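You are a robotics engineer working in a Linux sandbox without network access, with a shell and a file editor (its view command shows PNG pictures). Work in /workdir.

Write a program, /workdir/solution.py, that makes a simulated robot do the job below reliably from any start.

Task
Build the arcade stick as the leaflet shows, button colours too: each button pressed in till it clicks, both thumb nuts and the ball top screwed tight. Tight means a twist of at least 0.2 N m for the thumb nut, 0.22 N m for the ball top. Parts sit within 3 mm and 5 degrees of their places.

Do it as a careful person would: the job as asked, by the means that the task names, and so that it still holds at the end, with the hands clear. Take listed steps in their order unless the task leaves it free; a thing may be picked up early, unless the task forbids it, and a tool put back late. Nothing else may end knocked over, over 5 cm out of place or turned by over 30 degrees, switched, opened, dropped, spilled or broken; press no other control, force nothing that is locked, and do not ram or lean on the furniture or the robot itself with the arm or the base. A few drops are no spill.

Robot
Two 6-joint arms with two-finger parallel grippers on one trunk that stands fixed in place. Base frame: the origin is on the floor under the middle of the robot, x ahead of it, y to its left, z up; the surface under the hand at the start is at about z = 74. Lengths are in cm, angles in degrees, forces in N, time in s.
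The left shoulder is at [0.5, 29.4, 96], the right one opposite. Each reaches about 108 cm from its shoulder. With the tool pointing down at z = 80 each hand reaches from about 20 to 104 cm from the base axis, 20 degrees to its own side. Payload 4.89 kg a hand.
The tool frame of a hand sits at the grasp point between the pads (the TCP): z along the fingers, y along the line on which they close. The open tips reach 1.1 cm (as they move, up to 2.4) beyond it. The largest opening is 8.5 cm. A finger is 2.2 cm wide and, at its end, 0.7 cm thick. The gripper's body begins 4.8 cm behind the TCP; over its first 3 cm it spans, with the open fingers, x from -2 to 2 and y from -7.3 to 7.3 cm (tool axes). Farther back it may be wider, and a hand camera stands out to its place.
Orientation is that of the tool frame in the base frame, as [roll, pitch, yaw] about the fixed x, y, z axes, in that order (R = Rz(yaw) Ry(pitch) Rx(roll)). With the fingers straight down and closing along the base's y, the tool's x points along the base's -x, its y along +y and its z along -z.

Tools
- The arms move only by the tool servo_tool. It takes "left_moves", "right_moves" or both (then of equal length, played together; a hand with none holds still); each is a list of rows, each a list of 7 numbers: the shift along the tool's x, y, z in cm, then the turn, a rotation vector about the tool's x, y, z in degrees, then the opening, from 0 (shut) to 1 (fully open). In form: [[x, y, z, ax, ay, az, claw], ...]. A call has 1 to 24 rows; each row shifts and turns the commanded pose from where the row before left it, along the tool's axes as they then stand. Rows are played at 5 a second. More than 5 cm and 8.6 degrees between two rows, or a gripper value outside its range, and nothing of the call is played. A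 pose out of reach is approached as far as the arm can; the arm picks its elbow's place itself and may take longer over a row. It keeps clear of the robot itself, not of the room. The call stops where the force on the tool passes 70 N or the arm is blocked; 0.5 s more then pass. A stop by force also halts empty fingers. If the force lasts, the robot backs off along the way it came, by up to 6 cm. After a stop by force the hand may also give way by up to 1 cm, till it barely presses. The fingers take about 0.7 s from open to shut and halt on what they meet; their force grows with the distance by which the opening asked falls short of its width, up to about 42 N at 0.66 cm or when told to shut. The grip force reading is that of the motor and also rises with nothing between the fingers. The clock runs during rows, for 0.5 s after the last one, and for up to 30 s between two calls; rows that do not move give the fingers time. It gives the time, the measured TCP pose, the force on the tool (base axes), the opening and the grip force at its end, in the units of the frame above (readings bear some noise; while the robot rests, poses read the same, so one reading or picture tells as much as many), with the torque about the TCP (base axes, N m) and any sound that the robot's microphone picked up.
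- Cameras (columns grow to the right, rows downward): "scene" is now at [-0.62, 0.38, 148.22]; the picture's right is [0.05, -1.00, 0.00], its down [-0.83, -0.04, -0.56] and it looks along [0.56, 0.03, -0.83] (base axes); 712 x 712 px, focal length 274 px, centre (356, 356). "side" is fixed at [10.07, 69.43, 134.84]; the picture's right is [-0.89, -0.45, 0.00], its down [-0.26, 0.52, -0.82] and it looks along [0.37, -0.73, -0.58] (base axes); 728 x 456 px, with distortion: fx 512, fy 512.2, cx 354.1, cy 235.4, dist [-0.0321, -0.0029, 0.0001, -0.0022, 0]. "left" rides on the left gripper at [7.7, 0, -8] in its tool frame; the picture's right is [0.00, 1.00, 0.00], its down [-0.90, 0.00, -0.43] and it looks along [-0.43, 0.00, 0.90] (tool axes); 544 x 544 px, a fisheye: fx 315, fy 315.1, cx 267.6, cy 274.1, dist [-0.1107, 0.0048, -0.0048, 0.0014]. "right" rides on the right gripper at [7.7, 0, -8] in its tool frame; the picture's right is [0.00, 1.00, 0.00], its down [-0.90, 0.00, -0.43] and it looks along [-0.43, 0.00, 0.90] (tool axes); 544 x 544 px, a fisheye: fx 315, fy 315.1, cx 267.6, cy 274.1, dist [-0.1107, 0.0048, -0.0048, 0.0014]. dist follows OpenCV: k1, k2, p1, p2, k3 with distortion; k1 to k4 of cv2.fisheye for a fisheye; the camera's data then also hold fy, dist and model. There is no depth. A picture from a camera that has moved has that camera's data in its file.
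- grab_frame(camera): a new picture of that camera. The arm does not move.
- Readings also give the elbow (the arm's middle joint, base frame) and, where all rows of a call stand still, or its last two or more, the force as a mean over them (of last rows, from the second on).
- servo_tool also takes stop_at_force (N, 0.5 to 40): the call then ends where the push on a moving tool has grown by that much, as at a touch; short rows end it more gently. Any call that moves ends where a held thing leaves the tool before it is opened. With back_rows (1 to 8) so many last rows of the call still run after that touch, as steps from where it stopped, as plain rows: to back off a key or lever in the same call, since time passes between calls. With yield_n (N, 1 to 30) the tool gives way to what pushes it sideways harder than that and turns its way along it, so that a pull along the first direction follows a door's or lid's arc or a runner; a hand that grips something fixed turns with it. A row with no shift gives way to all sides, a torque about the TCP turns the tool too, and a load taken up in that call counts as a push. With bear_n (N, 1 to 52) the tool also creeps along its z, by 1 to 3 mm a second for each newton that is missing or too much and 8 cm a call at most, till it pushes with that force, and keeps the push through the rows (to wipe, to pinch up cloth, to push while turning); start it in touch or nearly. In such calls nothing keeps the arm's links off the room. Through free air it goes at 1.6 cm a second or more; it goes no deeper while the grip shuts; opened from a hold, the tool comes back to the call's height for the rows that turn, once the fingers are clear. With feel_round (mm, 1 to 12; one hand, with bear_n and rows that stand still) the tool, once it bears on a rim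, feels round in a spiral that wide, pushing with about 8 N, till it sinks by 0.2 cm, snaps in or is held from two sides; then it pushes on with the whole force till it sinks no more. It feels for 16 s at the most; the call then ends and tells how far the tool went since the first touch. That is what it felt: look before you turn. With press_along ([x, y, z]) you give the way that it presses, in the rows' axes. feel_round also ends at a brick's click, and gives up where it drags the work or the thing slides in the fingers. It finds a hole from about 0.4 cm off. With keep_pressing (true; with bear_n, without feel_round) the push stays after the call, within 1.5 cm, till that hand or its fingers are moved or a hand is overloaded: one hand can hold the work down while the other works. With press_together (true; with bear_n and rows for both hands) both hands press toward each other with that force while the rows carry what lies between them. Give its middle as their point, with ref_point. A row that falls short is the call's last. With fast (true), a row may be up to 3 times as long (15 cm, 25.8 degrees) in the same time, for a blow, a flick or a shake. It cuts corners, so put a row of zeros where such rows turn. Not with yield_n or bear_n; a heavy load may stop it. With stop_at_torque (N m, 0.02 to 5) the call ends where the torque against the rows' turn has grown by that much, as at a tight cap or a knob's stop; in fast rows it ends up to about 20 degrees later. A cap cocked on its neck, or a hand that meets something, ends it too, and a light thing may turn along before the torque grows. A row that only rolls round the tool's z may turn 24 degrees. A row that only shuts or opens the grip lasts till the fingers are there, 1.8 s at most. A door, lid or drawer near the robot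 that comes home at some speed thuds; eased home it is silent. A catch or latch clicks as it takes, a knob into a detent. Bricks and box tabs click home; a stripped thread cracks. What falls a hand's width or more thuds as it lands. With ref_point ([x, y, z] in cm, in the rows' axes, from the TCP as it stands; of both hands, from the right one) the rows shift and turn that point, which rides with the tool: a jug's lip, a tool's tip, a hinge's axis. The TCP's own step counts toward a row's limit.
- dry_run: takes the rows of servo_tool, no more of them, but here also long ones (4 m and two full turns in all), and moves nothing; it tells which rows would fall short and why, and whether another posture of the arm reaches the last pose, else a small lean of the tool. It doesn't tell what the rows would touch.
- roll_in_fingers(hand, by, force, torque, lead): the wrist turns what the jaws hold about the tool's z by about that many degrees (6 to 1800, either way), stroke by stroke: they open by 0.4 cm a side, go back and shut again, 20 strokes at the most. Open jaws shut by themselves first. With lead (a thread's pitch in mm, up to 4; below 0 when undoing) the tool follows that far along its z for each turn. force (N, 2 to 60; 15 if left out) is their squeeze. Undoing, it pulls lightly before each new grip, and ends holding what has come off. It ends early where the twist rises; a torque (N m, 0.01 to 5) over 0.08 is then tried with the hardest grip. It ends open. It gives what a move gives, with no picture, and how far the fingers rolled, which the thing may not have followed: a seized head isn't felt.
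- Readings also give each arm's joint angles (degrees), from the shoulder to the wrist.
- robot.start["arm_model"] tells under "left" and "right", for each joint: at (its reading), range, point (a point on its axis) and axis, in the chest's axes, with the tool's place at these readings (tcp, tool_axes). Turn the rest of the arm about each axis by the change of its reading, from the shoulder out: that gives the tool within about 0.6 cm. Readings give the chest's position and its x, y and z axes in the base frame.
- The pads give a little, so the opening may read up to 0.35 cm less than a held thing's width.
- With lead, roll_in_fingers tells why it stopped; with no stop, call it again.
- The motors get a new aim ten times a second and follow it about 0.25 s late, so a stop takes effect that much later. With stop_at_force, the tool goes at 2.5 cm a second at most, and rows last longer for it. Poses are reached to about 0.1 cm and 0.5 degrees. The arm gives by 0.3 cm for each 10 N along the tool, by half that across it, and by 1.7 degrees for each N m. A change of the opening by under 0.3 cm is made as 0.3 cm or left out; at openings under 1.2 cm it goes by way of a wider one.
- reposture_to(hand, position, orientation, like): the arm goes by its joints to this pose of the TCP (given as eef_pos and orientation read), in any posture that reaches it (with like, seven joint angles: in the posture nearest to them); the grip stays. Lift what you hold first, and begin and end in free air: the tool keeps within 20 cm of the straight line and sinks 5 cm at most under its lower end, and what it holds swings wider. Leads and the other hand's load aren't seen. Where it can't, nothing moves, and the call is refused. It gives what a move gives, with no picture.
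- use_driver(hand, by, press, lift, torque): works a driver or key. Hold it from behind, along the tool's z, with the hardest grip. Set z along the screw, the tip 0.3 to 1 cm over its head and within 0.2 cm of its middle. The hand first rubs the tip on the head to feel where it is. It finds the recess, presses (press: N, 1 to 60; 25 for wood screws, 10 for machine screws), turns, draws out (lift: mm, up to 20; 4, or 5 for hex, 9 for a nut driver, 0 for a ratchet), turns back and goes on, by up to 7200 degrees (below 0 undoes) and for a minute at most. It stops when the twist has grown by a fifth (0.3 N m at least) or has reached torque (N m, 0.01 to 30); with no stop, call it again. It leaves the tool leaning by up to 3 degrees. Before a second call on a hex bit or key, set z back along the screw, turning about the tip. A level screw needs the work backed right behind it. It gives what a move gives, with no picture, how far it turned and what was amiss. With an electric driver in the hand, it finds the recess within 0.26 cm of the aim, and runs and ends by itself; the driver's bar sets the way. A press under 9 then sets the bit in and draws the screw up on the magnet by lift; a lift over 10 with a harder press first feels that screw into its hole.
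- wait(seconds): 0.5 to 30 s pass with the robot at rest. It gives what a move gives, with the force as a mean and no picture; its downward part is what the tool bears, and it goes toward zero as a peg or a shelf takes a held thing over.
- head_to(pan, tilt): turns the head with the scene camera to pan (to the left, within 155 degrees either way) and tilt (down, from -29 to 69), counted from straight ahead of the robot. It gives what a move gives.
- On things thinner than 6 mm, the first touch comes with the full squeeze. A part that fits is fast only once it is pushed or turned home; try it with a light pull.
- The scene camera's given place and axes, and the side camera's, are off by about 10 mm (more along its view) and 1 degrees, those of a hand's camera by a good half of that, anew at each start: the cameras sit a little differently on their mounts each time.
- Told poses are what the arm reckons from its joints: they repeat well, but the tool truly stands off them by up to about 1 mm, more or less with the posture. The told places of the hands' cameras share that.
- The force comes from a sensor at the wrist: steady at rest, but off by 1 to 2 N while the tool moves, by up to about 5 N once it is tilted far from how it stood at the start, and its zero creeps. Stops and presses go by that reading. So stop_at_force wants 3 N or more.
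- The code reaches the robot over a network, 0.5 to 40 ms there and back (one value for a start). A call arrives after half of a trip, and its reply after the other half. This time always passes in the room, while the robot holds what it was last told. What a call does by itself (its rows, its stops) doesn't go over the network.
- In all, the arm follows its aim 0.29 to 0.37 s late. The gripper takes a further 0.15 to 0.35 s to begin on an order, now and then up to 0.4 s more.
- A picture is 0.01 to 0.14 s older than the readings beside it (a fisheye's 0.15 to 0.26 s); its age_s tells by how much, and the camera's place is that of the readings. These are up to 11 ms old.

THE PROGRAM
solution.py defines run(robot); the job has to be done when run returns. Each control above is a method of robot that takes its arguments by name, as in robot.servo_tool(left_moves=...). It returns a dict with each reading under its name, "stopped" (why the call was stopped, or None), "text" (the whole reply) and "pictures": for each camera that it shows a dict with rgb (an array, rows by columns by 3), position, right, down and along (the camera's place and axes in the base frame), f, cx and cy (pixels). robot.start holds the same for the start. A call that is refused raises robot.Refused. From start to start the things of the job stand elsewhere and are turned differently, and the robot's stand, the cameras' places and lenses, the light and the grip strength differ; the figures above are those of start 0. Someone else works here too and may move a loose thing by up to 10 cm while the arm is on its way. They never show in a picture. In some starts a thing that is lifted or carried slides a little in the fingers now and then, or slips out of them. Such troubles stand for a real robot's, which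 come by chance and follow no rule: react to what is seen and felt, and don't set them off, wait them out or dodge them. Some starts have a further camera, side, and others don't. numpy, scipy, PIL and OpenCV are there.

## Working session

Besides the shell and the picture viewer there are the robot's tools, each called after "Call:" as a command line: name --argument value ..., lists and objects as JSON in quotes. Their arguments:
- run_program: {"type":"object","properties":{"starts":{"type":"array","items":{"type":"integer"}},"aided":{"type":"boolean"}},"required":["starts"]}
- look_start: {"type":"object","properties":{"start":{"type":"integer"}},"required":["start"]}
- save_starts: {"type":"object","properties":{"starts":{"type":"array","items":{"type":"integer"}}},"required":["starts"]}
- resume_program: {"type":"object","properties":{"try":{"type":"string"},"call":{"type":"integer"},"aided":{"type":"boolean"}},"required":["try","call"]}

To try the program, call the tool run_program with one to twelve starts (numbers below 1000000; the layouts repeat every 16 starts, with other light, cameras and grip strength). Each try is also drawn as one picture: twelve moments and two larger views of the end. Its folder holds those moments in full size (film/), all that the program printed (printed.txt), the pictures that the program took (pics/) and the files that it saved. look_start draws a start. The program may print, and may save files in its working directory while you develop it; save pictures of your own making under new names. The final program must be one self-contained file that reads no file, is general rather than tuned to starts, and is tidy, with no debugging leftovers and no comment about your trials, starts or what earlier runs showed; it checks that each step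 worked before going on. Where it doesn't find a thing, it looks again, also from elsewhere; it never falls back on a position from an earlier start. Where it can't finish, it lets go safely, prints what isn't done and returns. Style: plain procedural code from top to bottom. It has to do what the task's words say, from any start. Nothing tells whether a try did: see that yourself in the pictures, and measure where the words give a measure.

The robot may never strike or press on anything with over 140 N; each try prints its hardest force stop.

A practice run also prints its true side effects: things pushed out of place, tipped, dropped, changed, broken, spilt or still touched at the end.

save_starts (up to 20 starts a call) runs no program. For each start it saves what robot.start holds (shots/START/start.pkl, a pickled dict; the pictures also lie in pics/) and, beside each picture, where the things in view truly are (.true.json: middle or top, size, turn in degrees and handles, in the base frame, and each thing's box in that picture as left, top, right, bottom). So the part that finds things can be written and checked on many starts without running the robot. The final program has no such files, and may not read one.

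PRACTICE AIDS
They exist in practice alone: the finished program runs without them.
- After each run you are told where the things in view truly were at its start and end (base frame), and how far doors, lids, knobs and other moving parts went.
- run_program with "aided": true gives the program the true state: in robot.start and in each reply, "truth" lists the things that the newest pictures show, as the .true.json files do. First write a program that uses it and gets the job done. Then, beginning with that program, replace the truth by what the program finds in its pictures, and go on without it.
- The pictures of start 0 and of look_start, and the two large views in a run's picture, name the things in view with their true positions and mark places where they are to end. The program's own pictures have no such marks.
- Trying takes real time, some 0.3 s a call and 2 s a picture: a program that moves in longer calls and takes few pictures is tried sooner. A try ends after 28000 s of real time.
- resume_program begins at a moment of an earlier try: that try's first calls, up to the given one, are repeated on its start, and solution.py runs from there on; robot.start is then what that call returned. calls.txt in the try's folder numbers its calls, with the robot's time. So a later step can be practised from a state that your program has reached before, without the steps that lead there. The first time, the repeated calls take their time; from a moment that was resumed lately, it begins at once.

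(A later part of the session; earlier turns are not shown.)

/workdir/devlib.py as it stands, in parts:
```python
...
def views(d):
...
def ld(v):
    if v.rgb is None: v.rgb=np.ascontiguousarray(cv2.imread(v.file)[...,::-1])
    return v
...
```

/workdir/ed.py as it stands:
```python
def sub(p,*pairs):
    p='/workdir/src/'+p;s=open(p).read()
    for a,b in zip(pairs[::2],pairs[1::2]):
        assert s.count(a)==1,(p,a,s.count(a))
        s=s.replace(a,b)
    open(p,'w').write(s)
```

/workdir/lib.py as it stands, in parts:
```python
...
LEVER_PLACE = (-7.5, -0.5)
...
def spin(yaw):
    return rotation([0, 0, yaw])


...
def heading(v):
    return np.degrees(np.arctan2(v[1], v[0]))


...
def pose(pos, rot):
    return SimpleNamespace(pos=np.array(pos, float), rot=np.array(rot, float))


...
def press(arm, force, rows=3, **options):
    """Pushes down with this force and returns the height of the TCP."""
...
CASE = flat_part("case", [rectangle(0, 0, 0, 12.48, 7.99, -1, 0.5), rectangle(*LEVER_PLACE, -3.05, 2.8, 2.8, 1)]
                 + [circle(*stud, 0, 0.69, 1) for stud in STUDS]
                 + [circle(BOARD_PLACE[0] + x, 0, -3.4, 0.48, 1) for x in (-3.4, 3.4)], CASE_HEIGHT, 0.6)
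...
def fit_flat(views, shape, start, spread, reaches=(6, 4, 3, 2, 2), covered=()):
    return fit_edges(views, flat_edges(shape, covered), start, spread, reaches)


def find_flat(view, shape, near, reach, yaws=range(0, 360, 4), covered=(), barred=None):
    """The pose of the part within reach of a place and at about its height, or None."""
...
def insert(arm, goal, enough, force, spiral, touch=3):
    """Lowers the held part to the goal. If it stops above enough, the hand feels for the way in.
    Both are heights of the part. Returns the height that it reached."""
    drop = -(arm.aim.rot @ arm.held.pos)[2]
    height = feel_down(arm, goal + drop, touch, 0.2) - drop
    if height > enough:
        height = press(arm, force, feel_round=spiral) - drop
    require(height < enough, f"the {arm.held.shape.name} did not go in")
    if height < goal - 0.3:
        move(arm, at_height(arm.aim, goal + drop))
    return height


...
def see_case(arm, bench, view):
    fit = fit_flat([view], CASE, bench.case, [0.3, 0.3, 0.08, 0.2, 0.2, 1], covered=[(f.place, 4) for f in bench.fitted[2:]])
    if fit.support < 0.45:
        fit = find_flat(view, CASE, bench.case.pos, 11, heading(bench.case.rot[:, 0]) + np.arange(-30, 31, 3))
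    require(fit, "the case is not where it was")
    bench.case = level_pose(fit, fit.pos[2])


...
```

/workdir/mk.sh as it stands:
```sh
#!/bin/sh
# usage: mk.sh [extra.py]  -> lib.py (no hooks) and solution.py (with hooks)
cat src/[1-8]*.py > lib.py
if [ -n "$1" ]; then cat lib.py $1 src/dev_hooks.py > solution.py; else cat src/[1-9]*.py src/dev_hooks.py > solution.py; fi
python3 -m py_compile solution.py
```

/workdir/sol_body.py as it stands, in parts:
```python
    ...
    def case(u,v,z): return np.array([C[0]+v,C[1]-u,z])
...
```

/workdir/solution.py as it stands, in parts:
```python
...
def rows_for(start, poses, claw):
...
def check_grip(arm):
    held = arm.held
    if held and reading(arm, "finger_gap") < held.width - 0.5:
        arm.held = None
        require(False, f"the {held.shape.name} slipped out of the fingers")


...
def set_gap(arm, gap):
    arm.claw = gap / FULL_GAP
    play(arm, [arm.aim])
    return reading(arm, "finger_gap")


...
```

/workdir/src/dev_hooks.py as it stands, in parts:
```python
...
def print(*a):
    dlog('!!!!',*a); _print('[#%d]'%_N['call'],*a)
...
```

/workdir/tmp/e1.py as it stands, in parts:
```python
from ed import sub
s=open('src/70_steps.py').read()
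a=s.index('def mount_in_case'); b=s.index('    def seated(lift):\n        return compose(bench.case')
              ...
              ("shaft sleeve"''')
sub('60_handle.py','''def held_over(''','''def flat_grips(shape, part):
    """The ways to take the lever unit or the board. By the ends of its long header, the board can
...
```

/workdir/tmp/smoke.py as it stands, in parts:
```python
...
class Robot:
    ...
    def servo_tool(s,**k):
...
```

```bash
cd /workdir && grep -h "screw_on" runs/016_start8[01]/log.txt | grep -v "STEP\|move<\|set_gap" | sed -e 's/  */ /g' | cut -c1-420 | head -24; grep -h "= touch_height <screw_on" runs/016*/log.txt | awk '{printf "%s ",$6}'; echo; grep -h "= touch_height <press_button" runs/016*/log.txt | awk '{print $6}' | sort -n | uniq -c | awk '{printf "%s:%s ",$2,$1}'
```

```text
#171 pic 45 line_up<screw_on
#173 244/364 R feel_down<insert<screw_on {'stop_at_force': 3} [49.85, 16.06, 83.03] [180.0, 0.1, 177.9] F [0.0, 0.3, 1.0] Tz 0.02 g 2.57 23.7 stopped in row 7 (right hand): TOUCH
 = insert <screw_on 80.94 goal 80.59 enough 81.19 0.0s
#174 246/367 R press<screw_on {'bear_n': 6, 'press_along': [0.0011174238116468211, -1.0144353459078863e-06, 0.999999375681303]} [49.85, 16.06, 83.03] [180.0, 0.1, 177.9] F [-1.2, -0.9, 7.0] Tz 0.03 g 2.57 23.3 
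#175 309/461 R screw_on {'by': 1800, 'force': 15, 'torque': 0.28, 'lead': 1.0} [49.8, 16.02, 82.79] [179.7, 0.0, 67.9] F [-0.2, 0.2, 0.1] Tz 0.02 g 3.88 0.0 fingers rolled: 1010.0 | strokes: 7
#176 371/559 R screw_on {'by': 1800, 'force': 15, 'torque': 0.28, 'lead': 1.0} [49.83, 16.05, 82.5] [-179.9, 0.5, 67.8] F [-0.1, -0.1, 0.2] Tz 0.02 g 3.96 0.0 fingers rolled: 900.0 | strokes: 6
#177 409/615 R screw_on {'by': 1800, 'force': 15, 'torque': 0.28, 'lead': 1.0} [49.85, 16.06, 82.5] [-179.9, -0.6, -162.2] F [0.0, -0.3, 0.2] Tz 0.01 g 3.81 0.1 fingers rolled: 276.0 | strokes: 4 | stopped: the twist at the wrist rose to the torque asked for
#184 418/622 R feel_down<touch_height<screw_on {'stop_at_force': 3} [49.86, 16.06, 83.43] [-179.8, -0.1, 177.9] F [-0.4, 0.3, 1.4] Tz 0.04 g 0.0 18.2 stopped in row 7 (right hand): TOUCH
 = touch_height <screw_on 81.01 off -0.04 0.0s
#197 pic 48 line_up<screw_on
#199 441/647 R feel_down<insert<screw_on {'stop_at_force': 3} [61.61, -5.92, 83.47] [179.9, -0.1, 177.9] F [0.0, 0.6, 1.3] Tz 0.04 g 2.57 23.6 stopped in row 5 (right hand): TOUCH
#200 448/658 R press<insert<screw_on {'bear_n': 6, 'press_along': [-0.0011168673099874404, -0.001117337916955838, 0.9999987520809169], 'feel_round': 2} [61.72, -5.9, 83.03] [-179.6, 0.1, 177.5] F [0.0, -0.1, 1.1] Tz -0.01 g 2.52 23.5 the right tool went since the first touch: [0.12, 0.03, -0.43] | stopped in row 3 (right hand): it sank and bears again, or is held from two sides; the commanded pose is now the measured
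 = insert <screw_on 80.90 goal 80.62 enough 81.22 0.0s
#201 449/660 R press<screw_on {'bear_n': 6, 'press_along': [-0.0011168673099874404, -0.001117337916955838, 0.9999987520809169]} [61.72, -5.9, 83.03] [-179.6, 0.2, 177.5] F [-1.5, -0.7, 7.1] Tz -0.02 g 2.52 23.8 
#202 514/728 R screw_on {'by': 1800, 'force': 15, 'torque': 0.28, 'lead': 1.0} [61.81, -5.9, 82.78] [-179.6, 0.8, 47.8] F [0.3, 0.3, 0.2] Tz 0.02 g 3.81 0.1 fingers rolled: 1030.0 | strokes: 7
#203 576/800 R screw_on {'by': 1800, 'force': 15, 'torque': 0.28, 'lead': 1.0} [61.77, -5.97, 82.56] [-178.8, 0.9, 47.4] F [0.6, -0.1, 0.0] Tz 0.03 g 3.81 0.0 fingers rolled: 900.0 | strokes: 6
#204 614/851 R screw_on {'by': 1800, 'force': 15, 'torque': 0.28, 'lead': 1.0} [61.77, -5.93, 82.57] [179.9, -1.3, 179.0] F [0.2, 0.3, 0.3] Tz 0.02 g 3.84 0.0 fingers rolled: 276.0 | strokes: 4 | stopped: the twist at the wrist rose to the torque asked for
#211 622/858 R feel_down<touch_height<screw_on {'stop_at_force': 3} [61.71, -5.94, 83.42] [179.8, -0.1, 177.9] F [-0.6, 0.0, 1.3] Tz 0.03 g 0.0 17.7 stopped in row 7 (right hand): TOUCH
 = touch_height <screw_on 81.00 off -0.08 0.0s
#626 pic 106 line_up<screw_on<<lambda>
#628 1245/1521 R feel_down<insert<screw_on {'stop_at_force': 3} [55.59, 12.58, 86.16] [-179.9, -0.1, 177.7] F [-0.2, -0.5, 1.1] Tz 0.04 g 3.43 23.8 stopped in row 7 (right hand): TOUCH
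 = insert <screw_on 84.68 goal 84.27 enough 84.87 0.0s
#629 1246/1523 R press<screw_on<<lambda> {'bear_n': 6, 'press_along': [-0.0011164515539473711, 0.001116570584085577, 0.9999987534022522]} [55.6, 12.61, 86.15] [-179.7, -0.1, 177.7] F [-0.9, -0.4, 4.9] Tz 0.03 g 3.43 23.6 
#630 1312/1603 R screw_on<<lambda> {'by': 1800, 'force': 15, 'torque': 0.3, 'lead': 1.0} [55.52, 12.68, 86.1] [179.3, 0.3, 67.9] F [-0.1, 0.2, 0.8] Tz 0.01 g 5.08 0.1 fingers rolled: 1010.0 | strokes: 7
-0.04 -0.08 -0.07 -0.10 -0.02 -0.10 -0.05 -0.06 -0.06 -0.01 -0.08 -0.06 -0.00 -0.05 -0.07 -0.04 -0.06 -0.04 -0.11 -0.05 -0.11 -0.13 -0.05 -0.12 -0.05 -0.06 -0.07 -0.08 -0.05 -0.07 -0.07 -0.03 -0.05 -0.06 -0.05 -0.06 
-0.03:3 -0.02:1 -0.01:6 0.00:8 0.01:24 0.02:28 0.03:26 0.04:13 0.05:11 0.06:8 0.07:3 0.08:2 0.09:1 0.10:3 0.11:5 0.12:9 0.13:20 0.14:16 0.15:30 0.16:20 0.17:13 0.18:8 0.19:2 0.20:2 0.21:2 
```

```bash
cd /workdir && python3 - <<'E'
from ed import sub
sub('60_handle.py','''    """Lowers the held part to the goal. If it stops above enough, the hand feels for the way in.
    Both are heights of the part. Returns the height that it reached."""''','''    """Lowers the held part to the goal. If it stops above enough, the hand pushes, and then feels for
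    the way in. Both are heights of the part. Returns the height that it reached."""''',
'''    if height > enough:
        height = press(arm, force, feel_round=spiral) - drop
''','''    for options in ({}, {"feel_round": spiral}):
        if height > enough:
            height = press(arm, force, **options) - drop
''')
sub('70_steps.py','''    fit = fit_flat([view], CASE, bench.case, [0.3, 0.3, 0.08, 0.2, 0.2, 1], covered=[(f.place, 4) for f in bench.fitted[2:]])
    if fit.support < 0.45:
        fit = find_flat(view, CASE, bench.case.pos, 11, heading(bench.case.rot[:, 0]) + np.arange(-30, 31, 3))
''','''    covered = [(np.add(LEVER_PLACE, (0, 1)), 3.9)]      # the lever unit hides most of its frame
    fit = fit_flat([view], CASE, bench.case, [0.3, 0.3, 0.08, 0.2, 0.2, 1], covered=covered)
    if fit.support < 0.45:
        fit = find_flat(view, CASE, bench.case.pos, 11, heading(bench.case.rot[:, 0]) + np.arange(-30, 31, 3), covered)
''')
E
./mk.sh; cat > tmp/tc2.py <<'E'
import re,glob,sys
from devlib import *
import lib
from lib import *
cv2.setNumThreads(1)
S=[]
for d in sorted(glob.glob('runs/016_start*')):
    V=views(d); L=open(d+'/log.txt').read().split('\n'); out=[]
    for i,l in enumerate(L):
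        m=re.search(r'pic (\d+) (mount_in_case|mount_panel)',l)
        m2=m and re.search(r'<see_case case (\[.*?\]) rv(\[.*?\]) sup ([\d.]+) .* d(\[.*?\])',L[i+1])
        if m2:
            v=ld(V[int(m[1])]); start=pose(np.array(eval(m2[1]))-eval(m2[4]),spin(eval(m2[2])[2]))
            f=fit_flat([v], CASE, start, [0.3, 0.3, 0.08, 0.2, 0.2, 1], covered=[(np.add(LEVER_PLACE, (0, 1)), 3.9)])
            out.append('%s>%.2f'%(m2[3],f.support)+('!' if np.linalg.norm(f.pos-eval(m2[1]))>0.05 else ''))
    print(d[-2:],' '.join(out))
E
./py tmp/tc2.py
```

```text
80 0.58>0.86 0.42>0.64 0.53>0.78 0.49>0.73 0.63>0.78 0.78>0.59 0.74>0.58! 0.81>0.73 0.79>0.78
81 0.56>0.78 0.59>0.83 0.65>0.81 0.81>0.62 0.79>0.64! 0.81>0.73 0.73>0.71
82 0.67>0.92 0.67>0.93 0.74>0.91 0.77>0.78 0.79>0.81 0.68>0.65 0.67>0.66
83 0.58>0.84 0.51>0.78 0.67>0.85 0.87>0.70 0.79>0.65! 0.80>0.72 0.73>0.72
85 0.59>0.87 0.55>0.83 0.68>0.85 0.70>0.57 0.72>0.59 0.80>0.74 0.69>0.68
86 0.64>0.89 0.62>0.87 0.61>0.76 0.70>0.59 0.68>0.60 0.75>0.70 0.72>0.71
87 0.63>0.92 0.61>0.92 0.74>0.86 0.72>0.72 0.69>0.69 0.67>0.64 0.68>0.67
89 0.57>0.87 0.59>0.87 0.71>0.88 0.75>0.69 0.77>0.71 0.59>0.58 0.72>0.71
91 0.61>0.89 0.58>0.88 0.76>0.91 0.79>0.67 0.76>0.64! 0.82>0.74 0.77>0.76
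92 0.57>0.81 0.56>0.81 0.67>0.84 0.74>0.62 0.74>0.64 0.82>0.75 0.74>0.73
93 0.63>0.89 0.59>0.84 0.70>0.83 0.72>0.59 0.69>0.59 0.76>0.69 0.72>0.71
94 0.40>0.56 0.51>0.71 0.50>0.72 0.62>0.78 0.67>0.55 0.71>0.59 0.82>0.75 0.75>0.74
```

```bash
cd /workdir && sed -i 's/covered=\[(np.add(LEVER_PLACE, (0, 1)), 3.9)\]/covered=[(LEVER_PLACE,4)]/; s/+(.!. if np.linalg.norm(f.pos-eval(m2\[1\]))>0.05 else ..)/+"(%.2f)"%np.linalg.norm((f.pos-eval(m2[1]))[:2])/' tmp/tc2.py && ./py tmp/tc2.py | cut -c1-70
```

```text
80 0.58>0.87(0.00) 0.42>0.67(0.02) 0.53>0.80(0.00) 0.49>0.70(0.01) 0.6
81 0.56>0.76(0.00) 0.59>0.84(0.00) 0.65>0.81(0.00) 0.81>0.81(0.01) 0.7
82 0.67>0.93(0.01) 0.67>0.93(0.01) 0.74>0.91(0.00) 0.77>0.77(0.00) 0.7
83 0.58>0.83(0.01) 0.51>0.78(0.01) 0.67>0.86(0.01) 0.87>0.87(0.00) 0.7
85 0.59>0.89(0.01) 0.55>0.85(0.01) 0.68>0.86(0.00) 0.70>0.70(0.01) 0.7
86 0.64>0.90(0.00) 0.62>0.88(0.00) 0.61>0.76(0.00) 0.70>0.70(0.00) 0.6
87 0.63>0.93(0.00) 0.61>0.92(0.01) 0.74>0.86(0.01) 0.72>0.72(0.00) 0.6
89 0.57>0.86(0.00) 0.59>0.87(0.01) 0.71>0.89(0.00) 0.75>0.75(0.01) 0.7
91 0.61>0.89(0.00) 0.58>0.88(0.00) 0.76>0.92(0.00) 0.79>0.79(0.00) 0.7
92 0.57>0.80(0.00) 0.56>0.78(0.00) 0.67>0.84(0.01) 0.74>0.74(0.00) 0.7
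93 0.63>0.89(0.00) 0.59>0.85(0.01) 0.70>0.83(0.01) 0.72>0.72(0.00) 0.6
94 0.40>0.52(0.01) 0.51>0.70(0.01) 0.50>0.70(0.01) 0.62>0.78(0.01) 0.6
```

```bash
cd /workdir && python3 - <<'E'
from ed import sub
sub('70_steps.py',"covered = [(np.add(LEVER_PLACE, (0, 1)), 3.9)]      # the lever unit hides most of its frame","covered = [(LEVER_PLACE, 4)]                        # the lever unit hides its frame")
E
cat > tmp/inject.py <<'E'


# ---- dev only: drops parts on purpose, to practise the recovery
_carry=carry; _I={}
def carry(arm,bench,target):
    name=arm.held.shape.name
    caller=_sys._getframe(1).f_code.co_name
    if _I['todo'].get(name,0)>0 and caller!='put_down' and _I['rng'].random()<_I['p'].get(name,1):
        _I['todo'][name]-=1
        real=globals()['play']
        def dropping(arm,poses,**o):
            globals()['play']=real
            k=int(_I['rng'].integers(min(3,len(poses)-2),len(poses)-1))
            rows=rows_for(arm.aim,(poses+[poses[-1]]*3)[:k+3],arm.claw)
            for r in rows[k:]: r[6]=min(1,(arm.held.width+1.0)/8.5)
            for i in range(0,len(rows),24): arm.reply=arm.robot.servo_tool(**{arm.side+'_moves':rows[i:i+24]})
            arm.aim=(poses+[poses[-1]]*3)[k+2]
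            print('DROP',name,k,len(poses),poses[k].pos.round(1))
            set_gap(arm,0); arm.held.width+=9
            check_grip(arm)
        globals()['play']=dropping
    return _carry(arm,bench,target)
_run2=run
def run(robot):
    _I['rng']=np.random.default_rng(int(abs(robot.start['pictures']['scene']['position'][0])*1e5)%100000)
    _I['todo'],_I['p']=plan(_I['rng'])
    _run2(robot)
E
cat > tmp/plan1.py <<'E'
def plan(rng): return {['lever unit','encoder board','top panel'][int(rng.integers(3))]:1},{}
def take_over(arm,bench): raise KeyboardInterrupt
_run3=run
def run(robot):
    try: _run3(robot)
    except KeyboardInterrupt: print('END')
E
./mk.sh; cat tmp/inject.py tmp/plan1.py >> solution.py; python3 -m py_compile solution.py
```

```text
(no output)
```

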